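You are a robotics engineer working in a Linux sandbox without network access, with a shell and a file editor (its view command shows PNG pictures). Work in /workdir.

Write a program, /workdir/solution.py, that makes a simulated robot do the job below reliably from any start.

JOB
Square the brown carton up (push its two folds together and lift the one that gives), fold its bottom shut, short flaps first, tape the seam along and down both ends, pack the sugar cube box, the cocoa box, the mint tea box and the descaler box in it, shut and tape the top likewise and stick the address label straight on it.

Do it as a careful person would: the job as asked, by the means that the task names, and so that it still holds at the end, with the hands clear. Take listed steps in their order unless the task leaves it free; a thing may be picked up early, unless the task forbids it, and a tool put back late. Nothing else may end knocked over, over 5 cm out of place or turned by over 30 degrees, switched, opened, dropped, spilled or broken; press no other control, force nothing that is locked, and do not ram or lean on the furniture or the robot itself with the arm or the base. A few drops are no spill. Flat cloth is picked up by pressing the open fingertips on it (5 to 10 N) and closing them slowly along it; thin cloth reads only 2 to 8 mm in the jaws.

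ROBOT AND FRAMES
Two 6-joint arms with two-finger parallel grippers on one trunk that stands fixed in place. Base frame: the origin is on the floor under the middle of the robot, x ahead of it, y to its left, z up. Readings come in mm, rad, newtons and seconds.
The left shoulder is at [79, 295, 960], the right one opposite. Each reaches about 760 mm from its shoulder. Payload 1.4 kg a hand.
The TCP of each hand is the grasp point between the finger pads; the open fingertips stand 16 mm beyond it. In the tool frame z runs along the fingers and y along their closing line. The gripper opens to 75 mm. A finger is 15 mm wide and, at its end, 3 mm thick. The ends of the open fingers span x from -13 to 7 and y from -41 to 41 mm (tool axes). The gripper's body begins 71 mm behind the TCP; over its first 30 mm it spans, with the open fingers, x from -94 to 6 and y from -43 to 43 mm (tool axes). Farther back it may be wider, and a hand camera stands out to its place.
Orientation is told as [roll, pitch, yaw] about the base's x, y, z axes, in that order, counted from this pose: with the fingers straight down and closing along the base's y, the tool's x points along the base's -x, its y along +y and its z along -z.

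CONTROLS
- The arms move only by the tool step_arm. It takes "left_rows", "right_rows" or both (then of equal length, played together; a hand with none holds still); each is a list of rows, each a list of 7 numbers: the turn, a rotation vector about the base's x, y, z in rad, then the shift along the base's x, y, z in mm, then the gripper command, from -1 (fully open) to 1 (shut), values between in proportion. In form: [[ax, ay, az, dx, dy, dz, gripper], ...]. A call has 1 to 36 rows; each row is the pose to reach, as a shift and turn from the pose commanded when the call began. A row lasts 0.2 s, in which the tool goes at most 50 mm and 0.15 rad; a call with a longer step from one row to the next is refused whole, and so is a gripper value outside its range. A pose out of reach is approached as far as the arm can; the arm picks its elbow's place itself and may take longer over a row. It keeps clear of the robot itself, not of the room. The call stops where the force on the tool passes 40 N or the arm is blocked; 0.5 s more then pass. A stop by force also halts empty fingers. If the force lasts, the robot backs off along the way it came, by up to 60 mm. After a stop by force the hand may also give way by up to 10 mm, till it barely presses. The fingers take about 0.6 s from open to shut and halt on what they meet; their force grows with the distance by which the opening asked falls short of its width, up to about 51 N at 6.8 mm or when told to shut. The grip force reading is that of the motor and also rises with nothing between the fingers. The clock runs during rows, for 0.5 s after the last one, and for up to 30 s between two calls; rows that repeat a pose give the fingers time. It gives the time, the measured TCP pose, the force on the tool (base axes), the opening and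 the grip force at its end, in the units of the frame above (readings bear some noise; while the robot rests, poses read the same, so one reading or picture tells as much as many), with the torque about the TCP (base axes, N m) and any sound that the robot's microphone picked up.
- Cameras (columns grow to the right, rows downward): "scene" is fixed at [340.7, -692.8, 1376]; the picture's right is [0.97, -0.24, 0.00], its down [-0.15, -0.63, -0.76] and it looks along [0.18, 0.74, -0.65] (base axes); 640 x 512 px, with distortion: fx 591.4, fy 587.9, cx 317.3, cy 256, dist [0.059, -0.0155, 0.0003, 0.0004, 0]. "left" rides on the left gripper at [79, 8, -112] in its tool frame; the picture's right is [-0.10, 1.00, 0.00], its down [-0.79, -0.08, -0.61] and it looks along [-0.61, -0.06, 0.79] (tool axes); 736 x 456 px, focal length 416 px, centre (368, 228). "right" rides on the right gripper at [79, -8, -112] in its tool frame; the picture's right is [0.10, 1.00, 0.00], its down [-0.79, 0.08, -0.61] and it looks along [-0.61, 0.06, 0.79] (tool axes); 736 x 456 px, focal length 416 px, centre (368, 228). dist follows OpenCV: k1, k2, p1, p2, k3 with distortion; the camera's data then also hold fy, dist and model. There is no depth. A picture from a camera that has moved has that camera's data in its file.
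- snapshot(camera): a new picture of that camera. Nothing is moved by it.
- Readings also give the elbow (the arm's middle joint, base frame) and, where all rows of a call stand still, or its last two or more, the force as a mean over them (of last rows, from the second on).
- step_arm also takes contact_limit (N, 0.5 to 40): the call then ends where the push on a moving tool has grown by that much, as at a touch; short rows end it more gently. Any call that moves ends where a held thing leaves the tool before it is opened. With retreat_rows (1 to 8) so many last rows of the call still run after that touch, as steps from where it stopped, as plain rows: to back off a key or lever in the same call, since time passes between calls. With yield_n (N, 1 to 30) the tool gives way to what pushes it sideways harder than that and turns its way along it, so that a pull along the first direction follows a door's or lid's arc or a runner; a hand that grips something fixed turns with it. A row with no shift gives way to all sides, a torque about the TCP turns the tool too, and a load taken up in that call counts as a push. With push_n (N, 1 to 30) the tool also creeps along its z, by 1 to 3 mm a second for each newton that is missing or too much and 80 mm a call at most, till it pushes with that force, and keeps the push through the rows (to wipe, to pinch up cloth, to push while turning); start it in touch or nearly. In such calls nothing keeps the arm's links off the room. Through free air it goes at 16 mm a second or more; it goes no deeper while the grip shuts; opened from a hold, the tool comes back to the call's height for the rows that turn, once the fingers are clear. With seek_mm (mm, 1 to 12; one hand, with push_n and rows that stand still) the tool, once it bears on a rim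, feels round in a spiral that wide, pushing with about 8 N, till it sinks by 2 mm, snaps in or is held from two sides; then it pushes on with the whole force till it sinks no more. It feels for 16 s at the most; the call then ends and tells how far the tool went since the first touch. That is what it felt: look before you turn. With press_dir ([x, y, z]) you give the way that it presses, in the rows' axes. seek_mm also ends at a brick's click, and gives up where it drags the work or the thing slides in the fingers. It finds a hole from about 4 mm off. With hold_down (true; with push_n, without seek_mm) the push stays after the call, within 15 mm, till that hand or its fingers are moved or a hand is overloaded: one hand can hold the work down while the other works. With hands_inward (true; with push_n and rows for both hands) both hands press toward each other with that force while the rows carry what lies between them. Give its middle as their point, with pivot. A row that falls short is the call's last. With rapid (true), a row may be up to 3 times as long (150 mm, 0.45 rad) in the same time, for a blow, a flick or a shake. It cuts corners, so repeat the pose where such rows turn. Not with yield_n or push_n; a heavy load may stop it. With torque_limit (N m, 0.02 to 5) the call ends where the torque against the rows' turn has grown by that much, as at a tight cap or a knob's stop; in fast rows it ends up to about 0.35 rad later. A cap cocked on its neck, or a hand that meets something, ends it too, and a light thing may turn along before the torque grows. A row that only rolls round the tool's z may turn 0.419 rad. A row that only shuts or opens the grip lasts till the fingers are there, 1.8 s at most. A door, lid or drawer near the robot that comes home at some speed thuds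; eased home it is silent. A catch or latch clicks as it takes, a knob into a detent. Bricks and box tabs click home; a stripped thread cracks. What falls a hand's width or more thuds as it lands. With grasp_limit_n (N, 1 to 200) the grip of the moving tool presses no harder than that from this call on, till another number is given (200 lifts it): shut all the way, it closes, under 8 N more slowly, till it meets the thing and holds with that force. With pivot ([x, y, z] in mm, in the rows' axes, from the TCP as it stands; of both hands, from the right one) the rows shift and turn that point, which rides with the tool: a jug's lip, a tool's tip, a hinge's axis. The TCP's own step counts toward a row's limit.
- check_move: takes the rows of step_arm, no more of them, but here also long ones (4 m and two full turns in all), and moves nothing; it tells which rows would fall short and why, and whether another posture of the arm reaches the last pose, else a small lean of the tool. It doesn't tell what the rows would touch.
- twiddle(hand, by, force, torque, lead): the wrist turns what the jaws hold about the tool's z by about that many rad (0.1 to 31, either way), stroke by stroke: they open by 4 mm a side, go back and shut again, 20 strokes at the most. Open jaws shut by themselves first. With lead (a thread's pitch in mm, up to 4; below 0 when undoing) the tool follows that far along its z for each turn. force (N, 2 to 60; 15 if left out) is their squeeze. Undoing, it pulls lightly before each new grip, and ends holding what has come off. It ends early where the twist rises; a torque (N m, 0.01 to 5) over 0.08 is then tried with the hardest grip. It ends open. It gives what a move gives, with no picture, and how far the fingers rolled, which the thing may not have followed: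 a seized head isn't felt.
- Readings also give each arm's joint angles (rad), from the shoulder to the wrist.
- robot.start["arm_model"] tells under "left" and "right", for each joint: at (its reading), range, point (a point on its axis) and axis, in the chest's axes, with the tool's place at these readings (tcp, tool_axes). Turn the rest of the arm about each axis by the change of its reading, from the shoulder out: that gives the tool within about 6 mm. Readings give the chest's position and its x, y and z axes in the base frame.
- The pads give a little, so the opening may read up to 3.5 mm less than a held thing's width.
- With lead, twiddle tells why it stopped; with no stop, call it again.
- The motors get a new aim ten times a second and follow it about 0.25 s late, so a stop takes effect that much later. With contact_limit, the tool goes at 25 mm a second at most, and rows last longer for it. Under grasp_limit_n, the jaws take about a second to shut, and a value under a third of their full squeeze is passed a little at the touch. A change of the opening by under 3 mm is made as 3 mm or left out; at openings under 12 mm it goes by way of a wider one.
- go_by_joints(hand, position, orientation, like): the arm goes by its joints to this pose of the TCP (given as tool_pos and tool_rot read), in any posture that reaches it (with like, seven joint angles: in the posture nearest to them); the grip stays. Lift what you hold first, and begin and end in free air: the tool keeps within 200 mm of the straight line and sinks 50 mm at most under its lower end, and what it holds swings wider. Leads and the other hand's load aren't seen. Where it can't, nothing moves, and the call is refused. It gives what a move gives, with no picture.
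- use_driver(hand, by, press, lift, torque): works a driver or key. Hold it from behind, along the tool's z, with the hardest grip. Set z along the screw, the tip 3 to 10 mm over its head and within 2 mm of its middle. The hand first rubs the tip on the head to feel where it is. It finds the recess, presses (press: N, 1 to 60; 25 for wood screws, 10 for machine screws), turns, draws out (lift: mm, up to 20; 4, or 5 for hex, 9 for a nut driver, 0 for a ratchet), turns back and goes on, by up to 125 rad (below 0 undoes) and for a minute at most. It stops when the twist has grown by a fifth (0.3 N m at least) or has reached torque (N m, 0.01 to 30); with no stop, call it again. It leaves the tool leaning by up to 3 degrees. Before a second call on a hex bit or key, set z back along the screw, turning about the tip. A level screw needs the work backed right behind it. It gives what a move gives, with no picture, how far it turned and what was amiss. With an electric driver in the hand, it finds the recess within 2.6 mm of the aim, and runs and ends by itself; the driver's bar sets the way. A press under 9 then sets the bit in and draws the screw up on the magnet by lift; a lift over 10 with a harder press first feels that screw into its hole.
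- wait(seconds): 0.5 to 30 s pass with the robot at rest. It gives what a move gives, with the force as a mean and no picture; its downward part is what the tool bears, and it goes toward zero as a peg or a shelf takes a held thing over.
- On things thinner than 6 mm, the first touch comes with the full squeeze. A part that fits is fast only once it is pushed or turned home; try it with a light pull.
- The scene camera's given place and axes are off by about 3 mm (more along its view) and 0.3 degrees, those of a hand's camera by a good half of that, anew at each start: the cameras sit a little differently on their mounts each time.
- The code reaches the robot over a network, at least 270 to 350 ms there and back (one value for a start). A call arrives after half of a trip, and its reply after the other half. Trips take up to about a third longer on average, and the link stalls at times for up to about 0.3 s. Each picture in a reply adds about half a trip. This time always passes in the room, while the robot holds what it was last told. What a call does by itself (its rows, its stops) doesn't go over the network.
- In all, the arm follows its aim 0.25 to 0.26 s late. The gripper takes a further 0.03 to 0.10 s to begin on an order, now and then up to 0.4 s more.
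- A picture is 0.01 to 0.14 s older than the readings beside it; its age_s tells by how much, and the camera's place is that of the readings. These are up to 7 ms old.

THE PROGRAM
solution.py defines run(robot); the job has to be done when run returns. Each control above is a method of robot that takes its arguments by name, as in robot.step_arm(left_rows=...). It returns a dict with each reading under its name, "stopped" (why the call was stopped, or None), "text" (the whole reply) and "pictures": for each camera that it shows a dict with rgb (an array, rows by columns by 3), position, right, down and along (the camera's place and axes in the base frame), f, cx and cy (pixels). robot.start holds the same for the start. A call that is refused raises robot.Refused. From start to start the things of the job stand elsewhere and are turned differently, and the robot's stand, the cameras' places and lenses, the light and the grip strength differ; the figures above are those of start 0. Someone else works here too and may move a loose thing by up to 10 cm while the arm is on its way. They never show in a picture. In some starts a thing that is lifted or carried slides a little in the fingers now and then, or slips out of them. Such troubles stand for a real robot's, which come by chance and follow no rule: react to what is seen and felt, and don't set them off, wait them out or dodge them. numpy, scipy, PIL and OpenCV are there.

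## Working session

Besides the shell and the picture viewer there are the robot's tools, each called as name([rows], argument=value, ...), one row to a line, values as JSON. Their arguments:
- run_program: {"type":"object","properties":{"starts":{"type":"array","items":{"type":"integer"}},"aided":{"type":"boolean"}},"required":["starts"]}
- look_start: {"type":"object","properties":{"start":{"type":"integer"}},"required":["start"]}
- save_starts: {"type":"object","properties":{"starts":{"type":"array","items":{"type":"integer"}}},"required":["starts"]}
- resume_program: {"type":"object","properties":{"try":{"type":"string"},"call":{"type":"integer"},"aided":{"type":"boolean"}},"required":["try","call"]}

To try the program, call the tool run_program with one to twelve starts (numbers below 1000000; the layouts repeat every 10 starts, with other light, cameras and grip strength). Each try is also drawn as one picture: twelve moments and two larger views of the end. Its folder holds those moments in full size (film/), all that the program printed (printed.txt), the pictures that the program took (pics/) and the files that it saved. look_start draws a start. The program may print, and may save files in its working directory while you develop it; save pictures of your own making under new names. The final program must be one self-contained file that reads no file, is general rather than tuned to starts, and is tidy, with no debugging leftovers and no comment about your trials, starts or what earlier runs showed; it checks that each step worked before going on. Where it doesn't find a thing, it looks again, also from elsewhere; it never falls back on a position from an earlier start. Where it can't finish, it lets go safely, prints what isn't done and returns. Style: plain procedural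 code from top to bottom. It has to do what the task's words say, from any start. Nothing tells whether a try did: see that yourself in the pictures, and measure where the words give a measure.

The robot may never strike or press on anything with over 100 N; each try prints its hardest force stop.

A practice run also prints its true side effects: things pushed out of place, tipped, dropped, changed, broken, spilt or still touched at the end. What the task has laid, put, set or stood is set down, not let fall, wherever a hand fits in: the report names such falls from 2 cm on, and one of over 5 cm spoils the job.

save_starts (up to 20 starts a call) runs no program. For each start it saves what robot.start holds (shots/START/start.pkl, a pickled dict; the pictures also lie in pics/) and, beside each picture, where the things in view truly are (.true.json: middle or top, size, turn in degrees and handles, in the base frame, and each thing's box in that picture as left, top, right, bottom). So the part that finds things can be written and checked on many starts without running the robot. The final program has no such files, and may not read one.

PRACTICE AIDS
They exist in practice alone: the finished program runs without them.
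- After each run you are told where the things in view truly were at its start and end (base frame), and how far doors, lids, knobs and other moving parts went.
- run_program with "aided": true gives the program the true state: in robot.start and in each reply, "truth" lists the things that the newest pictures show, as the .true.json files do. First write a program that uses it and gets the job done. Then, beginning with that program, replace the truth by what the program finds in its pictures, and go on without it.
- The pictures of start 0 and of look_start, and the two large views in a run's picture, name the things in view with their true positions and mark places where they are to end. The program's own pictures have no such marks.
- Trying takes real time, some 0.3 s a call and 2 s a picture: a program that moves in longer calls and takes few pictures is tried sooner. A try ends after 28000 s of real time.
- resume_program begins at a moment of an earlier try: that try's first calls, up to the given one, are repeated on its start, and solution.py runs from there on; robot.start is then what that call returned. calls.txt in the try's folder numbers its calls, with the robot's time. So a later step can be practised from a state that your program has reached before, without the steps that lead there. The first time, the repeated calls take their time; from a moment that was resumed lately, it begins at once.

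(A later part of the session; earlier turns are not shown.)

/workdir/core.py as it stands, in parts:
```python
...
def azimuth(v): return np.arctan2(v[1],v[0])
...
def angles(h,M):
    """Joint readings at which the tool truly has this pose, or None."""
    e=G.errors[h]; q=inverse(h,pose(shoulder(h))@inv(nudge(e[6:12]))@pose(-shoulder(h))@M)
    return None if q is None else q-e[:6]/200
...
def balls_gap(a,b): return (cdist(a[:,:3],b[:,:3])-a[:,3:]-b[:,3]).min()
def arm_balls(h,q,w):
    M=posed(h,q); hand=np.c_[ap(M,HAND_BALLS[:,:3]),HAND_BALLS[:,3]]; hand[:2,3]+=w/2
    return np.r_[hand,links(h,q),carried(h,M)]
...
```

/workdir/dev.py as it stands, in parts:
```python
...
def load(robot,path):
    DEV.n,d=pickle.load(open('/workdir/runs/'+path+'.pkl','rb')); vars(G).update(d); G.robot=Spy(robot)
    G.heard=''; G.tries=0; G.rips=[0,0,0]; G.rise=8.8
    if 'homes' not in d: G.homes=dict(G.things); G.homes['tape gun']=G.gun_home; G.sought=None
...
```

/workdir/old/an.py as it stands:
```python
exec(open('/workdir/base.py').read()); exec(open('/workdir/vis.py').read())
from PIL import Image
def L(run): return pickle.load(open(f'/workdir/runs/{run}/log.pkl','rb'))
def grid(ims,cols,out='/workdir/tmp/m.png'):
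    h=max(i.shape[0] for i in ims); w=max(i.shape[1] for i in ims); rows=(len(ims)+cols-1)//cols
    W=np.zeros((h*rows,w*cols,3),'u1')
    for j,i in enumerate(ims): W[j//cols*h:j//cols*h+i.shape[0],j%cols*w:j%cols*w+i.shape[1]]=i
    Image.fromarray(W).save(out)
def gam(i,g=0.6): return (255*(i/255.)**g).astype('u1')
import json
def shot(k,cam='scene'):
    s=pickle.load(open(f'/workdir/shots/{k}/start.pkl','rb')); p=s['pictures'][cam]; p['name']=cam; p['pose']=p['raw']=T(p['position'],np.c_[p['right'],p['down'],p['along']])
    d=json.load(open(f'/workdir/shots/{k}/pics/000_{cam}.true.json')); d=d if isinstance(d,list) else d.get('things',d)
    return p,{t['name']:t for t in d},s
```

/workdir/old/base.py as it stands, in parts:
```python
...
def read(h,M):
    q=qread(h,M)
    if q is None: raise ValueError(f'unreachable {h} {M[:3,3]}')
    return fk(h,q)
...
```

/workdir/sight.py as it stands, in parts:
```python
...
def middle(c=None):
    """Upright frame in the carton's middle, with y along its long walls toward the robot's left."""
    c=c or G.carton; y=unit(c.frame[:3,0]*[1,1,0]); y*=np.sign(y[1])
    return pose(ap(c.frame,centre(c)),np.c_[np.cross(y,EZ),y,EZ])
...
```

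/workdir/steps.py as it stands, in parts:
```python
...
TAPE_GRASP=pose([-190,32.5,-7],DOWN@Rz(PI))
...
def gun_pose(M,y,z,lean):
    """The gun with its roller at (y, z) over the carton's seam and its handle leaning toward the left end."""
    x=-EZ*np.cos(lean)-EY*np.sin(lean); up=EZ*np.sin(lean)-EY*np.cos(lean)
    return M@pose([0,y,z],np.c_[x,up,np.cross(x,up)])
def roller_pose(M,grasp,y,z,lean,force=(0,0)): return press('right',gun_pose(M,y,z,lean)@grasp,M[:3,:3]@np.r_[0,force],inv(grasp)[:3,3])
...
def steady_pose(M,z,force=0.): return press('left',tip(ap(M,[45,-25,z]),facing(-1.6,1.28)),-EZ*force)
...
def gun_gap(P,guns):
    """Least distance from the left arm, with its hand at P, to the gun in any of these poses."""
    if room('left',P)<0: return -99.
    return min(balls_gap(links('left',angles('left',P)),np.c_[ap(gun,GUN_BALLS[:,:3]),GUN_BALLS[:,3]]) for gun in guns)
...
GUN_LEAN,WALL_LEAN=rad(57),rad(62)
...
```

```bash
cd /workdir && sed -n '/== 7/,/TROUBLE/p' runs/150_start77/dbg.txt | grep -v "route\|locate" | grep "best of\|SEE carton\|#24[5-9]\|#25" | cut -c1-250; sed -n '/== 2/,/TROUBLE a move/p' runs/150_start74/dbg.txt | grep "best of\|SEE carton\|==\|SEE mint" | cut -c1-170; cat > t8.py <<'EOF'
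exec(open('an.py').read())
import glob
VERB=False
for run in sorted(glob.glob('runs/150*')+glob.glob('runs/142*')):
  for st in (8,20):
    try: DEV.n,d=pickle.load(open(f'{run}/st_{st}.pkl','rb'))
    except FileNotFoundError: continue
    vars(G).update(d); M=middle(); P=steady_pose(M,58); ql=angles('left',P); out=[]
    for y,lean in((75,GUN_LEAN),(92,GUN_LEAN),(110,GUN_LEAN),(123,GUN_LEAN)):
        R=roller_pose(M,TAPE_GRASP,y,58,lean); q=angles('right',R)
        out+=[gun_gap(P,[gun_pose(M,y,58,lean)]),balls_gap(arm_balls('right',q,22),arm_balls('left',ql,0))]
    print(run[5:],st,M[:2,3].round(),round(np.degrees(azimuth(M[:3,1]))),np.array(out).round(),ql.round(2).tolist())
EOF
python3 t8.py
```

```text
  SEE carton [489. -89. 877.] 140 sk 87 [ -2 101  43  97   0   0   0   0] err [-2.5 -0.9  0.7] -0.1 true sk 87 [ -1 101  43 100   0   0   0   0] tilt 0
  SEE carton [491. -88. 877.] 140 sk 88 [ 43 101  43  97   0   0   0   0] err [-2.7  0.3  0.7] 0.4 true sk 88 [ 43 101  43  97   0   0   0   0] tilt 0
  best of rated 0.95 @3 turn_gun.<locals>.ratings
  best of rated 1.00 @3 carry_gun.<locals>.ratings
  best of rated 1.00 @3 carry_gun.<locals>.ratings
  SEE carton [492. -88. 877.] 140 sk 88 [ 42 102  43  99   0   0   0   0] err [-1.6  0.   0.6] 0.6 true sk 88 [ 43 101  43 100   0   0   0   0] tilt 0
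#245 t=684 R [ 394.3   14.7 1101.3] e=[14.1  6.5 89.8] F=[ 2.5 -0.2  5. ] w=21.9; ['heard: rip, rip']
#246 t=689 R [ 335.5   67.7 1062.5] e=[10.5  5.3 71.3] F=[ 0.1 -1.1  4.1] w=21.9; ['heard: rip, rip']
#247 t=691 R [ 330.1   72.1 1064.8] e=[ 6.1 -2.1 44.8] F=[-1.3 -3.9 -0.9] w=21.9; 
#248 t=695 L [546.2 -47.8 957.2] e=[ 6.6  6.  14.7] F=[1.3 1.1 2.1] w=0.0; ['the left forearm leant on something, up to 7 N']
#249 t=696 L [544.3 -49.4 950. ] e=[4.7 4.4 7.4] F=[-0.8  2.2  2.4] w=0.0; ['the left forearm leant on something, up to 9 N']
#250 t=697 L [540.5 -52.1 941.8] e=[ 0.8  1.7 -1. ] F=[-3.2  3.5  2.9] w=0.0; ['the left forearm leant on something, up to 10 N']
#251 t=698 L [539.1 -52.4 941.1] e=[-0.7  1.4 -1.7] F=[-3.2  3.1  2.4] w=0.0; ['the left forearm leant on something, up to 9 N']
#252 t=702 L [539.4 -51.8 930.7] e=[ 19.4 -21.2  84.3] F=[-5.3  3.7 14.2] w=0.0; ['the left forearm leant on something, up to 10 N', 'heard: rip']
#253 t=704 R [ 335.5   66.8 1059.7] e=[ 5.3 -5.5 28.3] F=[-1.5 -0.1 -1. ] w=21.9; ['the left forearm leant on something, up to 8 N']
#254 t=705 R [ 335.9   66.6 1059.7] e=[ 5.1 -6.5 27.1] F=[-4.6 -5.2 -4. ] w=21.9; ['the left forearm leant on something, up to 7 N']
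#255 t=706 R [ 334.1   68.2 1058.4] e=[ 5.4 -7.9 25.5] F=[ -3.2 -10.8  -2.2] w=21.9; ['the left forearm leant on something, up to 8 N']
#256 t=707 R [ 333.6   69.  1057.8] e=[  9.2 -11.9  25.3] F=[-2.7 -9.9 -2.3] w=21.9; ['the left forearm leant on something, up to 9 N']
#257 t=708 R [ 333.6   69.  1057.8] e=[ 11.6 -16.3  24.9] F=[ -2.1 -10.9  -2.7] w=21.9; ['right hand out of reach, approached as far as the arm can: row 1 (row 1: the arm would meet the other arm; short by 5.0 mm and 0.0 rad)', 'the left forearm lean
== 2 open the carton 27s 14:27:00
  best of rated -0.08 @2 fold_lean.<locals>.ratings
  best of rated 1.00 @2 fold_lean.<locals>.ratings
  best of rated 0.86 @2 fold_lean.<locals>.ratings
  best of rated 0.96 @2 fold_lean.<locals>.ratings
  best of rated 1.00 @2 fold_lean.<locals>.ratings
  best of rated 0.27 @2 square_place.<locals>.ratings
  best of rated 1.00 @8 fold_lean.<locals>.ratings
  best of rated 1.00 @4 fold_lean.<locals>.ratings
  best of rated 1.00 @8 fold_lean.<locals>.ratings
  best of rated 1.00 @4 fold_lean.<locals>.ratings
  best of rated 1.00 @3 fold_lean.<locals>.ratings
  SEE carton [ 407. -130.  756.] 90 sk 2 [0 0 0 0 0 0 0 0] err [ 2.   0.8 -0.2] -0.3 true sk 2 [0 0 0 0 0 0 0 0] tilt 0
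  SEE carton [ 408. -105.  756.] 88 sk 2 [0 0 0 0 0 0 0 0] err [ 2.1  1.1 -3.3] -0.3 true sk 2 [0 0 0 0 0 0 0 0] tilt 2
  SEE mint tea box [392. 131. 770.] -5 err [2.5 0.6 0. ] -0.2
  best of rated -0.24 @2 fold_lean.<locals>.ratings
  best of rated 0.91 @2 fold_lean.<locals>.ratings
  best of rated 0.34 @2 fold_lean.<locals>.ratings
  best of rated 0.96 @2 fold_lean.<locals>.ratings
  best of rated 1.00 @2 fold_lean.<locals>.ratings
  best of rated 0.27 @2 square_place.<locals>.ratings
  best of rated -0.38 @4 fold_lean.<locals>.ratings
  best of rated 0.99 @4 fold_lean.<locals>.ratings
  best of rated 1.00 @8 fold_lean.<locals>.ratings
  best of rated -0.55 @4 fold_lean.<locals>.ratings
  best of rated 1.00 @8 fold_lean.<locals>.ratings
  best of rated -0.55 @4 fold_lean.<locals>.ratings
  best of rated 1.00 @8 fold_lean.<locals>.ratings
  best of rated -0.55 @4 fold_lean.<locals>.ratings
  best of rated 1.00 @8 fold_lean.<locals>.ratings
  best of rated -0.52 @4 fold_lean.<locals>.ratings
  best of rated 1.00 @8 fold_lean.<locals>.ratings
  best of rated -0.32 @4 fold_lean.<locals>.ratings
  best of rated 1.00 @8 fold_lean.<locals>.ratings
  best of rated -0.55 @4 fold_lean.<locals>.ratings
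  best of rated 1.00 @8 fold_lean.<locals>.ratings
  best of rated -0.54 @4 fold_lean.<locals>.ratings
  best of rated 1.00 @8 fold_lean.<locals>.ratings
  best of rated -0.34 @4 fold_lean.<locals>.ratings
  best of rated 1.00 @8 fold_lean.<locals>.ratings
  best of rated -0.57 @4 fold_lean.<locals>.ratings
  best of rated 1.00 @8 fold_lean.<locals>.ratings
  best of rated -0.31 @4 fold_lean.<locals>.ratings
  best of rated 1.00 @8 fold_lean.<locals>.ratings
  best of rated 1.00 @8 fold_lean.<locals>.ratings
  best of rated -0.51 @4 fold_lean.<locals>.ratings
  best of rated 1.00 @8 fold_lean.<locals>.ratings
  best of rated -0.55 @4 fold_lean.<locals>.ratings
  best of rated 1.00 @8 fold_lean.<locals>.ratings
  best of rated -0.60 @4 fold_lean.<locals>.ratings
  best of rated 1.00 @8 fold_lean.<locals>.ratings
  best of rated -0.49 @4 fold_lean.<locals>.ratings
  best of rated 1.00 @8 fold_lean.<locals>.ratings
  best of rated -0.57 @4 fold_lean.<locals>.ratings
  best of rated 1.00 @8 fold_lean.<locals>.ratings
  best of rated -0.52 @4 fold_lean.<locals>.ratings
  best of rated 0.99 @4 fold_lean.<locals>.ratings
  best of rated -0.54 @4 fold_lean.<locals>.ratings
  best of rated 1.00 @8 fold_lean.<locals>.ratings
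  best of rated 0.07 @4 fold_lean.<locals>.ratings
  best of rated 1.00 @8 fold_lean.<locals>.ratings
  best of rated -0.55 @4 fold_lean.<locals>.ratings
  best of rated 1.00 @8 fold_lean.<locals>.ratings
  best of rated -0.51 @8 fold_lean.<locals>.ratings
  best of rated 1.00 @8 fold_lean.<locals>.ratings
  best of rated -0.58 @4 fold_lean.<locals>.ratings
  best of rated 1.00 @8 fold_lean.<locals>.ratings
  best of rated -0.54 @4 fold_lean.<locals>.ratings
  best of rated 1.00 @8 fold_lean.<locals>.ratings
  best of rated -0.52 @4 fold_lean.<locals>.ratings
  best of rated 0.96 @6 fold_lean.<locals>.ratings
  best of rated -0.53 @4 fold_lean.<locals>.ratings
  best of rated 1.00 @8 fold_lean.<locals>.ratings
  best of rated 1.00 @8 fold_lean.<locals>.ratings
  best of rated -0.51 @4 fold_lean.<locals>.ratings
  best of rated 1.00 @8 fold_lean.<locals>.ratings
  best of rated -0.51 @4 fold_lean.<locals>.ratings
  best of rated 0.92 @4 fold_lean.<locals>.ratings
  best of rated -0.51 @4 fold_lean.<locals>.ratings
  best of rated 1.00 @8 fold_lean.<locals>.ratings
  best of rated -0.57 @4 fold_lean.<locals>.ratings
  best of rated 1.00 @8 fold_lean.<locals>.ratings
  best of rated -0.54 @4 fold_lean.<locals>.ratings
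  best of rated 0.58 @4 fold_lean.<locals>.ratings
  best of rated 0.13 @4 fold_lean.<locals>.ratings
  best of rated 1.00 @8 fold_lean.<locals>.ratings
  best of rated 1.00 @8 fold_lean.<locals>.ratings
  best of rated 1.00 @8 fold_lean.<locals>.ratings
  best of rated -0.62 @4 fold_lean.<locals>.ratings
  best of rated 1.00 @8 fold_lean.<locals>.ratings
  best of rated -0.48 @4 fold_lean.<locals>.ratings
  best of rated 1.00 @8 fold_lean.<locals>.ratings
  best of rated -0.51 @4 fold_lean.<locals>.ratings
  best of rated 0.71 @6 fold_lean.<locals>.ratings
  best of rated -0.46 @4 fold_lean.<locals>.ratings
  best of rated 1.00 @8 fold_lean.<locals>.ratings
  best of rated -0.57 @4 fold_lean.<locals>.ratings
  best of rated 1.00 @8 fold_lean.<locals>.ratings
  best of rated -0.50 @4 fold_lean.<locals>.ratings
  best of rated 1.00 @8 fold_lean.<locals>.ratings
  best of rated -0.49 @4 fold_lean.<locals>.ratings
  best of rated 0.64 @4 fold_lean.<locals>.ratings
  best of rated -0.28 @4 fold_lean.<locals>.ratings
  best of rated 1.00 @8 fold_lean.<locals>.ratings
  best of rated 1.00 @8 fold_lean.<locals>.ratings
  best of rated -0.51 @4 fold_lean.<locals>.ratings
  best of rated 0.92 @4 fold_lean.<locals>.ratings
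  best of rated -0.49 @4 fold_lean.<locals>.ratings
  best of rated 1.00 @8 fold_lean.<locals>.ratings
  best of rated -0.49 @4 fold_lean.<locals>.ratings
  best of rated 0.48 @4 fold_lean.<locals>.ratings
  best of rated -0.35 @4 fold_lean.<locals>.ratings
  best of rated 1.00 @8 fold_lean.<locals>.ratings
  best of rated -0.53 @4 fold_lean.<locals>.ratings
  best of rated 1.00 @6 fold_lean.<locals>.ratings
  best of rated -0.29 @4 fold_lean.<locals>.ratings
  best of rated 1.00 @8 fold_lean.<locals>.ratings
  best of rated -0.47 @4 fold_lean.<locals>.ratings
  best of rated 1.00 @8 fold_lean.<locals>.ratings
  best of rated 1.00 @8 fold_lean.<locals>.ratings
  best of rated 1.00 @8 fold_lean.<locals>.ratings
  best of rated 1.00 @8 fold_lean.<locals>.ratings
  best of rated 1.00 @8 fold_lean.<locals>.ratings
  best of rated -0.54 @4 fold_lean.<locals>.ratings
  best of rated 1.00 @8 fold_lean.<locals>.ratings
  best of rated -0.45 @4 fold_lean.<locals>.ratings
  best of rated 1.00 @8 fold_lean.<locals>.ratings
  best of rated -0.54 @8 fold_lean.<locals>.ratings
  best of rated 0.37 @4 fold_lean.<locals>.ratings
  best of rated -0.43 @4 fold_lean.<locals>.ratings
  best of rated 1.00 @8 fold_lean.<locals>.ratings
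  best of rated -0.51 @4 fold_lean.<locals>.ratings
  best of rated 1.00 @8 fold_lean.<locals>.ratings
  best of rated -0.53 @4 fold_lean.<locals>.ratings
  best of rated 0.57 @4 fold_lean.<locals>.ratings
  best of rated 0.42 @4 fold_lean.<locals>.ratings
  best of rated 1.00 @8 fold_lean.<locals>.ratings
  best of rated -0.41 @4 fold_lean.<locals>.ratings
  best of rated 0.55 @6 fold_lean.<locals>.ratings
  best of rated 0.13 @4 fold_lean.<locals>.ratings
  best of rated 0.53 @4 fold_lean.<locals>.ratings
  best of rated -0.37 @4 fold_lean.<locals>.ratings
  best of rated 1.00 @4 fold_lean.<locals>.ratings
  best of rated 0.01 @4 fold_lean.<locals>.ratings
  best of rated 0.48 @4 fold_lean.<locals>.ratings
  best of rated 0.14 @4 fold_lean.<locals>.ratings
  best of rated 1.00 @8 fold_lean.<locals>.ratings
  best of rated 1.00 @8 fold_lean.<locals>.ratings
  best of rated -0.49 @4 fold_lean.<locals>.ratings
  best of rated 0.38 @4 fold_lean.<locals>.ratings
  best of rated 1.00 @8 fold_lean.<locals>.ratings
  best of rated 0.70 @4 fold_lean.<locals>.ratings
  best of rated -0.54 @4 fold_lean.<locals>.ratings
  best of rated 0.56 @4 fold_lean.<locals>.ratings
  best of rated 0.02 @4 fold_lean.<locals>.ratings
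  best of rated 0.55 @6 fold_lean.<locals>.ratings
  best of rated 0.18 @4 fold_lean.<locals>.ratings
  best of rated -0.11 @4 fold_lean.<locals>.ratings
  best of rated 0.59 @4 fold_lean.<locals>.ratings
  best of rated 0.93 @4 fold_lean.<locals>.ratings
  best of rated 1.00 @8 fold_lean.<locals>.ratings
  best of rated -0.41 @4 fold_lean.<locals>.ratings
  best of rated -0.03 @4 fold_lean.<locals>.ratings
  best of rated 1.00 @8 fold_lean.<locals>.ratings
  best of rated 0.78 @4 fold_lean.<locals>.ratings
  best of rated 0.84 @4 fold_lean.<locals>.ratings
  best of rated 0.80 @4 fold_lean.<locals>.ratings
  best of rated -0.21 @4 fold_lean.<locals>.ratings
  best of rated 1.00 @8 fold_lean.<locals>.ratings
  best of rated -0.18 @4 fold_lean.<locals>.ratings
  best of rated 0.02 @4 fold_lean.<locals>.ratings
  best of rated 0.63 @6 fold_lean.<locals>.ratings
  best of rated 0.55 @6 fold_lean.<locals>.ratings
  best of rated 0.74 @4 fold_lean.<locals>.ratings
  best of rated 0.04 @6 fold_lean.<locals>.ratings
  best of rated 0.68 @4 fold_lean.<locals>.ratings
  best of rated 0.09 @6 fold_lean.<locals>.ratings
  best of rated 0.84 @4 fold_lean.<locals>.ratings
  best of rated -0.54 @4 fold_lean.<locals>.ratings
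  best of rated 0.60 @4 fold_lean.<locals>.ratings
  best of rated 1.00 @8 fold_lean.<locals>.ratings
  best of rated 0.60 @4 fold_lean.<locals>.ratings
  best of rated -0.38 @6 fold_lean.<locals>.ratings
  best of rated 0.78 @8 fold_lean.<locals>.ratings
  best of rated -0.20 @6 fold_lean.<locals>.ratings
  best of rated 0.02 @4 fold_lean.<locals>.ratings
  best of rated 0.72 @6 fold_lean.<locals>.ratings
  best of rated -0.03 @4 fold_lean.<locals>.ratings
  best of rated 0.21 @4 fold_lean.<locals>.ratings
  best of rated 0.86 @4 fold_lean.<locals>.ratings
  best of rated 0.70 @4 fold_lean.<locals>.ratings
  best of rated 0.59 @6 fold_lean.<locals>.ratings
  best of rated -0.03 @6 fold_lean.<locals>.ratings
  best of rated -0.29 @4 fold_lean.<locals>.ratings
  best of rated 1.00 @8 fold_lean.<locals>.ratings
  best of rated 0.13 @6 fold_lean.<locals>.ratings
  best of rated 0.01 @6 fold_lean.<locals>.ratings
  best of rated 0.91 @4 fold_lean.<locals>.ratings
  best of rated 1.00 @4 fold_lean.<locals>.ratings
  best of rated 1.00 @8 fold_lean.<locals>.ratings
  best of rated 0.10 @4 fold_lean.<locals>.ratings
  best of rated -0.14 @4 fold_lean.<locals>.ratings
  best of rated -0.52 @4 fold_lean.<locals>.ratings
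  best of rated 0.32 @6 fold_lean.<locals>.ratings
  best of rated 0.26 @6 fold_lean.<locals>.ratings
  best of rated -0.30 @4 fold_lean.<locals>.ratings
  best of rated 0.78 @8 fold_lean.<locals>.ratings
  best of rated 0.03 @4 fold_lean.<locals>.ratings
  best of rated -0.34 @4 fold_lean.<locals>.ratings
  best of rated 0.95 @4 fold_lean.<locals>.ratings
  best of rated 0.09 @4 fold_lean.<locals>.ratings
  best of rated -0.31 @6 fold_lean.<locals>.ratings
  best of rated 0.01 @6 fold_lean.<locals>.ratings
  best of rated -0.31 @4 fold_lean.<locals>.ratings
  best of rated 0.37 @6 fold_lean.<locals>.ratings
  best of rated -0.19 @6 fold_lean.<locals>.ratings
  best of rated 0.76 @4 fold_lean.<locals>.ratings
  best of rated 0.11 @4 fold_lean.<locals>.ratings
  best of rated -0.19 @4 fold_lean.<locals>.ratings
  best of rated -0.04 @4 fold_lean.<locals>.ratings
  best of rated 0.20 @4 fold_lean.<locals>.ratings
  best of rated -0.68 @6 fold_lean.<locals>.ratings
  best of rated -0.33 @6 fold_lean.<locals>.ratings
  best of rated 0.02 @6 fold_lean.<locals>.ratings
  best of rated 0.18 @4 fold_lean.<locals>.ratings
  best of rated 0.26 @4 fold_lean.<locals>.ratings
  best of rated -0.33 @6 fold_lean.<locals>.ratings
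  best of rated -0.36 @6 fold_lean.<locals>.ratings
  best of rated -0.67 @4 fold_lean.<locals>.ratings
  best of rated -0.36 @6 fold_lean.<locals>.ratings
  best of rated -0.08 @6 fold_lean.<locals>.ratings
  best of rated -0.40 @6 fold_lean.<locals>.ratings
  best of rated -0.26 @4 fold_lean.<locals>.ratings
  best of rated 0.88 @4 open_folds.<locals>.pushable
  best of rated 0.91 @4 fold_lean.<locals>.ratings
  best of rated 1.00 @4 fold_lean.<locals>.ratings
  SEE carton [ 408. -106.  756.] 88 sk 2 [0 0 0 0 0 0 0 0] err [ 1.9  0.4 -0.2] -0.1 true sk 2 [0 0 0 0 0 0 0 0] tilt 0
  SEE carton [ 449. -172.  755.] 72 sk 2 [0 0 0 0 0 0 0 0] err [ 2.3  1.1 -4.2] -0.1 true sk 2 [0 0 0 0 0 0 0 0] tilt 2
  best of rated 1.00 @8 fold_lean.<locals>.ratings
  best of rated 1.00 @4 fold_lean.<locals>.ratings
  best of rated 0.93 @4 fold_lean.<locals>.ratings
  best of rated 1.00 @4 fold_lean.<locals>.ratings
< truncated lines 262-289 >
...8 fold_lean.<locals>.ratings
  best of rated 1.00 @8 fold_lean.<locals>.ratings
  best of rated -0.51 @4 fold_lean.<locals>.ratings
  best of rated 1.00 @8 fold_lean.<locals>.ratings
  best of rated -0.55 @4 fold_lean.<locals>.ratings
  best of rated 1.00 @8 fold_lean.<locals>.ratings
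  best of rated -0.60 @4 fold_lean.<locals>.ratings
  best of rated 1.00 @8 fold_lean.<locals>.ratings
  best of rated -0.49 @4 fold_lean.<locals>.ratings
  best of rated 1.00 @8 fold_lean.<locals>.ratings
  best of rated -0.57 @4 fold_lean.<locals>.ratings
  best of rated 1.00 @8 fold_lean.<locals>.ratings
  best of rated -0.52 @4 fold_lean.<locals>.ratings
  best of rated 0.99 @4 fold_lean.<locals>.ratings
  best of rated -0.54 @4 fold_lean.<locals>.ratings
  best of rated 1.00 @8 fold_lean.<locals>.ratings
  best of rated 0.07 @4 fold_lean.<locals>.ratings
  best of rated 1.00 @8 fold_lean.<locals>.ratings
  best of rated -0.55 @4 fold_lean.<locals>.ratings
  best of rated 1.00 @8 fold_lean.<locals>.ratings
  best of rated -0.51 @8 fold_lean.<locals>.ratings
  best of rated 1.00 @8 fold_lean.<locals>.ratings
  best of rated -0.58 @4 fold_lean.<locals>.ratings
  best of rated 1.00 @8 fold_lean.<locals>.ratings
  best of rated -0.54 @4 fold_lean.<locals>.ratings
  best of rated 1.00 @8 fold_lean.<locals>.ratings
  best of rated -0.52 @4 fold_lean.<locals>.ratings
  best of rated 0.96 @6 fold_lean.<locals>.ratings
  best of rated -0.53 @4 fold_lean.<locals>.ratings
  best of rated 1.00 @8 fold_lean.<locals>.ratings
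  best of rated 1.00 @8 fold_lean.<locals>.ratings
  best of rated -0.51 @4 fold_lean.<locals>.ratings
  best of rated 1.00 @8 fold_lean.<locals>.ratings
  best of rated -0.51 @4 fold_lean.<locals>.ratings
  best of rated 0.92 @4 fold_lean.<locals>.ratings
  best of rated -0.51 @4 fold_lean.<locals>.ratings
  best of rated 1.00 @8 fold_lean.<locals>.ratings
  best of rated -0.57 @4 fold_lean.<locals>.ratings
  best of rated 1.00 @8 fold_lean.<locals>.ratings
  best of rated -0.54 @4 fold_lean.<locals>.ratings
  best of rated 0.58 @4 fold_lean.<locals>.ratings
  best of rated 0.13 @4 fold_lean.<locals>.ratings
  best of rated 1.00 @8 fold_lean.<locals>.ratings
  best of rated 1.00 @8 fold_lean.<locals>.ratings
  best of rated 1.00 @8 fold_lean.<locals>.ratings
  best of rated -0.62 @4 fold_lean.<locals>.ratings
  best of rated 1.00 @8 fold_lean.<locals>.ratings
  best of rated -0.48 @4 fold_lean.<locals>.ratings
  best of rated 1.00 @8 fold_lean.<locals>.ratings
  best of rated -0.51 @4 fold_lean.<locals>.ratings
  best of rated 0.71 @6 fold_lean.<locals>.ratings
  best of rated -0.46 @4 fold_lean.<locals>.ratings
  best of rated 1.00 @8 fold_lean.<locals>.ratings
  best of rated -0.57 @4 fold_lean.<locals>.ratings
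  best of rated 1.00 @8 fold_lean.<locals>.ratings
  best of rated -0.50 @4 fold_lean.<locals>.ratings
  best of rated 1.00 @8 fold_lean.<locals>.ratings
  best of rated -0.49 @4 fold_lean.<locals>.ratings
  best of rated 0.64 @4 fold_lean.<locals>.ratings
  best of rated -0.28 @4 fold_lean.<locals>.ratings
  best of rated 1.00 @8 fold_lean.<locals>.ratings
  best of rated 1.00 @8 fold_lean.<locals>.ratings
  best of rated -0.51 @4 fold_lean.<locals>.ratings
  best of rated 0.92 @4 fold_lean.<locals>.ratings
  best of rated -0.49 @4 fold_lean.<locals>.ratings
  best of rated 1.00 @8 fold_lean.<locals>.ratings
  best of rated -0.49 @4 fold_lean.<locals>.ratings
  best of rated 0.48 @4 fold_lean.<locals>.ratings
  best of rated -0.35 @4 fold_lean.<locals>.ratings
  best of rated 1.00 @8 fold_lean.<locals>.ratings
  best of rated -0.53 @4 fold_lean.<locals>.ratings
  best of rated 1.00 @6 fold_lean.<locals>.ratings
  best of rated -0.29 @4 fold_lean.<locals>.ratings
  best of rated 1.00 @8 fold_lean.<locals>.ratings
  best of rated -0.47 @4 fold_lean.<locals>.ratings
  best of rated 1.00 @8 fold_lean.<locals>.ratings
  best of rated 1.00 @8 fold_lean.<locals>.ratings
  best of rated 1.00 @8 fold_lean.<locals>.ratings
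  best of rated 1.00 @8 fold_lean.<locals>.ratings
  best of rated 1.00 @8 fold_lean.<locals>.ratings
  best of rated -0.54 @4 fold_lean.<locals>.ratings
  best of rated 1.00 @8 fold_lean.<locals>.ratings
  best of rated -0.45 @4 fold_lean.<locals>.ratings
  best of rated 1.00 @8 fold_lean.<locals>.ratings
  best of rated -0.54 @8 fold_lean.<locals>.ratings
  best of rated 0.37 @4 fold_lean.<locals>.ratings
  best of rated -0.43 @4 fold_lean.<locals>.ratings
  best of rated 1.00 @8 fold_lean.<locals>.ratings
  best of rated -0.51 @4 fold_lean.<locals>.ratings
  best of rated 1.00 @8 fold_lean.<locals>.ratings
  best of rated -0.53 @4 fold_lean.<locals>.ratings
  best of rated 0.57 @4 fold_lean.<locals>.ratings
  best of rated 0.42 @4 fold_lean.<locals>.ratings
  best of rated 1.00 @8 fold_lean.<locals>.ratings
  best of rated -0.41 @4 fold_lean.<locals>.ratings
  best of rated 0.55 @6 fold_lean.<locals>.ratings
  best of rated 0.13 @4 fold_lean.<locals>.ratings
  best of rated 0.53 @4 fold_lean.<locals>.ratings
  best of rated -0.37 @4 fold_lean.<locals>.ratings
  best of rated 1.00 @4 fold_lean.<locals>.ratings
  best of rated 0.01 @4 fold_lean.<locals>.ratings
  best of rated 0.48 @4 fold_lean.<locals>.ratings
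  best of rated 0.14 @4 fold_lean.<locals>.ratings
  best of rated 1.00 @8 fold_lean.<locals>.ratings
  best of rated 1.00 @8 fold_lean.<locals>.ratings
  best of rated -0.49 @4 fold_lean.<locals>.ratings
  best of rated 0.38 @4 fold_lean.<locals>.ratings
  best of rated 1.00 @8 fold_lean.<locals>.ratings
  best of rated 0.70 @4 fold_lean.<locals>.ratings
  best of rated -0.54 @4 fold_lean.<locals>.ratings
  best of rated 0.56 @4 fold_lean.<locals>.ratings
  best of rated 0.02 @4 fold_lean.<locals>.ratings
  best of rated 0.55 @6 fold_lean.<locals>.ratings
  best of rated 0.18 @4 fold_lean.<locals>.ratings
  best of rated -0.11 @4 fold_lean.<locals>.ratings
  best of rated 0.59 @4 fold_lean.<locals>.ratings
  best of rated 0.93 @4 fold_lean.<locals>.ratings
  best of rated 1.00 @8 fold_lean.<locals>.ratings
  best of rated -0.41 @4 fold_lean.<locals>.ratings
  best of rated -0.03 @4 fold_lean.<locals>.ratings
  best of rated 1.00 @8 fold_lean.<locals>.ratings
  best of rated 0.78 @4 fold_lean.<locals>.ratings
  best of rated 0.84 @4 fold_lean.<locals>.ratings
  best of rated 0.80 @4 fold_lean.<locals>.ratings
  best of rated -0.21 @4 fold_lean.<locals>.ratings
  best of rated 1.00 @8 fold_lean.<locals>.ratings
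  best of rated -0.18 @4 fold_lean.<locals>.ratings
  best of rated 0.02 @4 fold_lean.<locals>.ratings
  best of rated 0.63 @6 fold_lean.<locals>.ratings
  best of rated 0.55 @6 fold_lean.<locals>.ratings
  best of rated 0.74 @4 fold_lean.<locals>.ratings
  best of rated 0.04 @6 fold_lean.<locals>.ratings
  best of rated 0.68 @4 fold_lean.<locals>.ratings
  best of rated 0.09 @6 fold_lean.<locals>.ratings
  best of rated 0.84 @4 fold_lean.<locals>.ratings
  best of rated -0.54 @4 fold_lean.<locals>.ratings
  best of rated 0.60 @4 fold_lean.<locals>.ratings
  best of rated 1.00 @8 fold_lean.<locals>.ratings
  best of rated 0.60 @4 fold_lean.<locals>.ratings
  best of rated -0.38 @6 fold_lean.<locals>.ratings
  best of rated 0.78 @8 fold_lean.<locals>.ratings
  best of rated -0.20 @6 fold_lean.<locals>.ratings
  best of rated 0.02 @4 fold_lean.<locals>.ratings
  best of rated 0.72 @6 fold_lean.<locals>.ratings
  best of rated -0.03 @4 fold_lean.<locals>.ratings
  best of rated 0.21 @4 fold_lean.<locals>.ratings
  best of rated 0.86 @4 fold_lean.<locals>.ratings
  best of rated 0.70 @4 fold_lean.<locals>.ratings
  best of rated 0.59 @6 fold_lean.<locals>.ratings
  best of rated -0.03 @6 fold_lean.<locals>.ratings
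  best of rated -0.29 @4 fold_lean.<locals>.ratings
  best of rated 1.00 @8 fold_lean.<locals>.ratings
  best of rated 0.13 @6 fold_lean.<locals>.ratings
  best of rated 0.01 @6 fold_lean.<locals>.ratings
  best of rated 0.91 @4 fold_lean.<locals>.ratings
  best of rated 1.00 @4 fold_lean.<locals>.ratings
  best of rated 1.00 @8 fold_lean.<locals>.ratings
  best of rated 0.10 @4 fold_lean.<locals>.ratings
  best of rated -0.14 @4 fold_lean.<locals>.ratings
  best of rated -0.52 @4 fold_lean.<locals>.ratings
  best of rated 0.32 @6 fold_lean.<locals>.ratings
  best of rated 0.26 @6 fold_lean.<locals>.ratings
  best of rated -0.30 @4 fold_lean.<locals>.ratings
  best of rated 0.78 @8 fold_lean.<locals>.ratings
  best of rated 0.03 @4 fold_lean.<locals>.ratings
  best of rated -0.34 @4 fold_lean.<locals>.ratings
  best of rated 0.95 @4 fold_lean.<locals>.ratings
  best of rated 0.09 @4 fold_lean.<locals>.ratings
  best of rated -0.31 @6 fold_lean.<locals>.ratings
  best of rated 0.01 @6 fold_lean.<locals>.ratings
  best of rated -0.31 @4 fold_lean.<locals>.ratings
  best of rated 0.37 @6 fold_lean.<locals>.ratings
  best of rated -0.19 @6 fold_lean.<locals>.ratings
  best of rated 0.76 @4 fold_lean.<locals>.ratings
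  best of rated 0.11 @4 fold_lean.<locals>.ratings
  best of rated -0.19 @4 fold_lean.<locals>.ratings
  best of rated -0.04 @4 fold_lean.<locals>.ratings
  best of rated 0.20 @4 fold_lean.<locals>.ratings
  best of rated -0.68 @6 fold_lean.<locals>.ratings
  best of rated -0.33 @6 fold_lean.<locals>.ratings
  best of rated 0.02 @6 fold_lean.<locals>.ratings
  best of rated 0.18 @4 fold_lean.<locals>.ratings
  best of rated 0.26 @4 fold_lean.<locals>.ratings
  best of rated -0.33 @6 fold_lean.<locals>.ratings
  best of rated -0.36 @6 fold_lean.<locals>.ratings
  best of rated -0.67 @4 fold_lean.<locals>.ratings
  best of rated -0.36 @6 fold_lean.<locals>.ratings
  best of rated -0.08 @6 fold_lean.<locals>.ratings
  best of rated -0.40 @6 fold_lean.<locals>.ratings
  best of rated -0.26 @4 fold_lean.<locals>.ratings
  best of rated 0.88 @4 open_folds.<locals>.pushable
  best of rated 0.91 @4 fold_lean.<locals>.ratings
  best of rated 1.00 @4 fold_lean.<locals>.ratings
  best of rated 0.94 @8 fold_lean.<locals>.ratings
  best of rated 1.00 @4 fold_lean.<locals>.ratings
  best of rated 0.91 @4 fold_lean.<locals>.ratings
  best of rated 1.00 @4 fold_lean.<locals>.ratings
  best of rated 0.94 @8 fold_lean.<locals>.ratings
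  best of rated 1.00 @4 fold_lean.<locals>.ratings
  best of rated 1.00 @3 fold_lean.<locals>.ratings
  SEE carton [ 449. -169.  756.] 72 sk 2 [0 0 0 0 0 0 0 0] err [ 2.1  2.6 -0. ] 0.1 true sk 2 [0 0 0 0 0 0 0 0] tilt 0
  SEE carton [ 511. -170.  786.] 95 sk 26 [0 0 0 0 0 0 0 0] err [ 2.4  0.2 -2.5] -0.1 true sk 26 [0 0 0 0 0 0 0 0] tilt 1
== 3 square the carton 76s 14:30:47
  best of rated 1.00 @3 overbend.<locals>.<lambda>
  SEE carton [ 511. -165.  786.] 95 sk 26 [0 0 0 0 0 0 0 0] err [ 1.6  6.  -1.1] -0.3 true sk 26 [0 0 0 0 0 0 0 0] tilt 0
  SEE carton [ 505. -103.  828.] 95 sk 90 [0 0 0 0 0 0 0 0] err [ 2.6 -3.2 -0.4] -0.1 true sk 92 [0 0 0 0 0 0 0 0] tilt 0
== 4 turn the bottom up 86s 14:31:37
  best of rated 0.51 @13 tumble.<locals>.holdable
  best of rated 0.89 @5 shove_postures.<locals>.<lambda>
  best of rated 0.88 @12 shove_postures.<locals>.on_the_way
  best of rated 1.00 @1 shove_postures.<locals>.<lambda>
  best of rated 1.00 @3 shove_postures.<locals>.on_the_way
  SEE carton [504. -97. 828.] 95 sk 90 [0 0 0 0 0 0 0 0] err [ 1.5  2.7 -0.6] -0.2 true sk 92 [0 0 0 0 0 0 0 0] tilt 0
  SEE carton [504. -97. 828.] 95 sk 90 [0 0 0 0 0 0 0 0] err [ 1.5  2.7 -0.6] -0.2 true sk 92 [0 0 0 0 0 0 0 0] tilt 0
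  SEE carton [ 454. -102.  826.] 89 sk 77 [0 0 0 0 0 0 0 0] err [ 1.7  0.2 -0.5] -0.1 true sk 77 [0 0 0 0 0 0 0 0] tilt 0
  best of rated 1.00 @3 overbend.<locals>.<lambda>
142_start60 8 [ 481. -100.] 143 [57. 76. 48. 73. 41. 70. 38. 69.] [0.44, 0.84, 1.22, 0.19, 0.54, -0.53]
142_start60 20 [ 494. -116.] 139 [46. 64. 38. 64. 31. 62. 28. 61.] [0.46, 1.04, 1.15, 0.03, 0.56, -0.5]
142_start61 8 [493. -90.] 141 [46. 71. 36. 67. 27. 62. 23. 61.] [0.39, 0.86, 1.17, 0.19, 0.41, -0.64]
142_start62 8 [ 474. -102.] 141 [54. 71. 45. 71. 37. 66. 33. 65.] [0.44, 0.8, 1.29, 0.07, 0.48, -0.57]
142_start62 20 [ 524. -115.] 142 [52. 71. 43. 70. 36. 66. 32. 65.] [0.43, 1.14, 0.94, 0.1, 0.47, -0.59]
142_start64 8 [ 473. -107.] 140 [48. 64. 38. 64. 29. 59. 25. 57.] [0.46, 0.81, 1.27, 0.09, 0.51, -0.49]
142_start64 20 [ 489. -122.] 137 [44. 59. 37. 59. 29. 58. 25. 57.] [0.48, 1.02, 1.19, -0.05, 0.53, -0.47]
142_start65 8 [ 477. -104.] 143 [59. 78. 50. 76. 44. 73. 40. 72.] [0.44, 0.84, 1.22, 0.15, 0.49, -0.6]
142_start65 20 [ 492. -117.] 138 [45. 64. 36. 64. 29. 61. 26. 60.] [0.46, 1.04, 1.14, -0.0, 0.51, -0.58]
142_start66 8 [ 476. -102.] 139 [45. 63. 35. 62. 26. 57. 21. 55.] [0.44, 0.82, 1.27, 0.09, 0.49, -0.61]
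142_start66 20 [ 521. -117.] 142 [55. 73. 46. 72. 38. 68. 35. 67.] [0.43, 1.13, 0.98, 0.08, 0.48, -0.63]
142_start67 8 [490. -89.] 140 [40. 67. 30. 62. 21. 58. 16. 56.] [0.39, 0.86, 1.17, 0.22, 0.42, -0.59]
142_start67 20 [526. -84.] 143 [46. 77. 38. 72. 31. 69. 28. 67.] [0.35, 1.11, 0.99, 0.2, 0.39, -0.65]
142_start68 8 [477. -96.] 141 [49. 74. 41. 70. 34. 67. 30. 66.] [0.42, 0.84, 1.22, 0.19, 0.47, -0.62]
142_start68 20 [513. -96.] 141 [45. 74. 37. 69. 31. 67. 29. 66.] [0.39, 1.1, 1.02, 0.16, 0.45, -0.66]
142_start69 8 [468. -97.] 139 [41. 69. 32. 64. 25. 61. 22. 60.] [0.43, 0.84, 1.24, 0.17, 0.46, -0.59]
150_start70 8 [475. -83.] 139 [32. 60. 22. 55. 14. 52. 11. 51.] [0.42, 0.82, 1.25, 0.21, 0.51, -0.57]
150_start70 20 [510. -87.] 141 [36. 66. 29. 62. 23. 60. 21. 59.] [0.4, 1.08, 1.05, 0.16, 0.5, -0.59]
150_start71 8 [493. -91.] 142 [50. 75. 41. 71. 33. 66. 29. 65.] [0.39, 0.87, 1.17, 0.2, 0.41, -0.64]
150_start71 20 [ 509. -134.] 136 [42. 60. 32. 58. 21. 54. 15. 52.] [0.46, 1.13, 0.99, 0.04, 0.47, -0.55]
150_start72 8 [ 471. -112.] 140 [54. 67. 44. 66. 36. 63. 31. 61.] [0.47, 0.81, 1.29, 0.03, 0.5, -0.54]
150_start72 20 [ 520. -119.] 141 [49. 65. 39. 65. 31. 61. 26. 59.] [0.44, 1.13, 0.97, 0.05, 0.48, -0.57]
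150_start73 8 [475. -87.] 138 [29. 59. 19. 53. 10. 49.  6. 47.] [0.41, 0.84, 1.22, 0.19, 0.5, -0.59]
150_start73 20 [ 494. -101.] 138 [35. 62. 27. 60. 21. 57. 18. 56.] [0.42, 1.05, 1.13, 0.06, 0.51, -0.58]
150_start75 8 [ 469. -113.] 142 [61. 77. 53. 76. 46. 73. 42. 71.] [0.46, 0.82, 1.26, 0.1, 0.51, -0.58]
150_start75 20 [518. -84.] 143 [43. 72. 36. 68. 31. 66. 28. 65.] [0.38, 1.09, 1.05, 0.16, 0.44, -0.7]
150_start76 8 [ 473. -108.] 141 [56. 72. 47. 71. 39. 67. 35. 66.] [0.46, 0.81, 1.28, 0.08, 0.5, -0.61]
150_start76 20 [ 524. -101.] 142 [45. 68. 36. 65. 29. 62. 25. 61.] [0.41, 1.13, 0.98, 0.13, 0.46, -0.67]
150_start77 8 [491. -88.] 140 [40. 67. 30. 62. 21. 57. 16. 56.] [0.39, 0.87, 1.16, 0.21, 0.42, -0.59]
150_start78 8 [474. -88.] 142 [45. 72. 38. 68. 31. 66. 29. 64.] [0.41, 0.83, 1.24, 0.2, 0.47, -0.64]
150_start78 20 [508. -98.] 142 [48. 76. 41. 72. 37. 71. 35. 70.] [0.4, 1.1, 1.04, 0.15, 0.46, -0.66]
150_start79 8 [486. -91.] 140 [39. 65. 29. 60. 20. 56. 15. 55.] [0.4, 0.86, 1.18, 0.23, 0.44, -0.62]
150_start79 20 [ 501. -102.] 142 [56. 79. 49. 78. 43. 75. 41. 75.] [0.41, 1.04, 1.14, 0.08, 0.45, -0.61]
```

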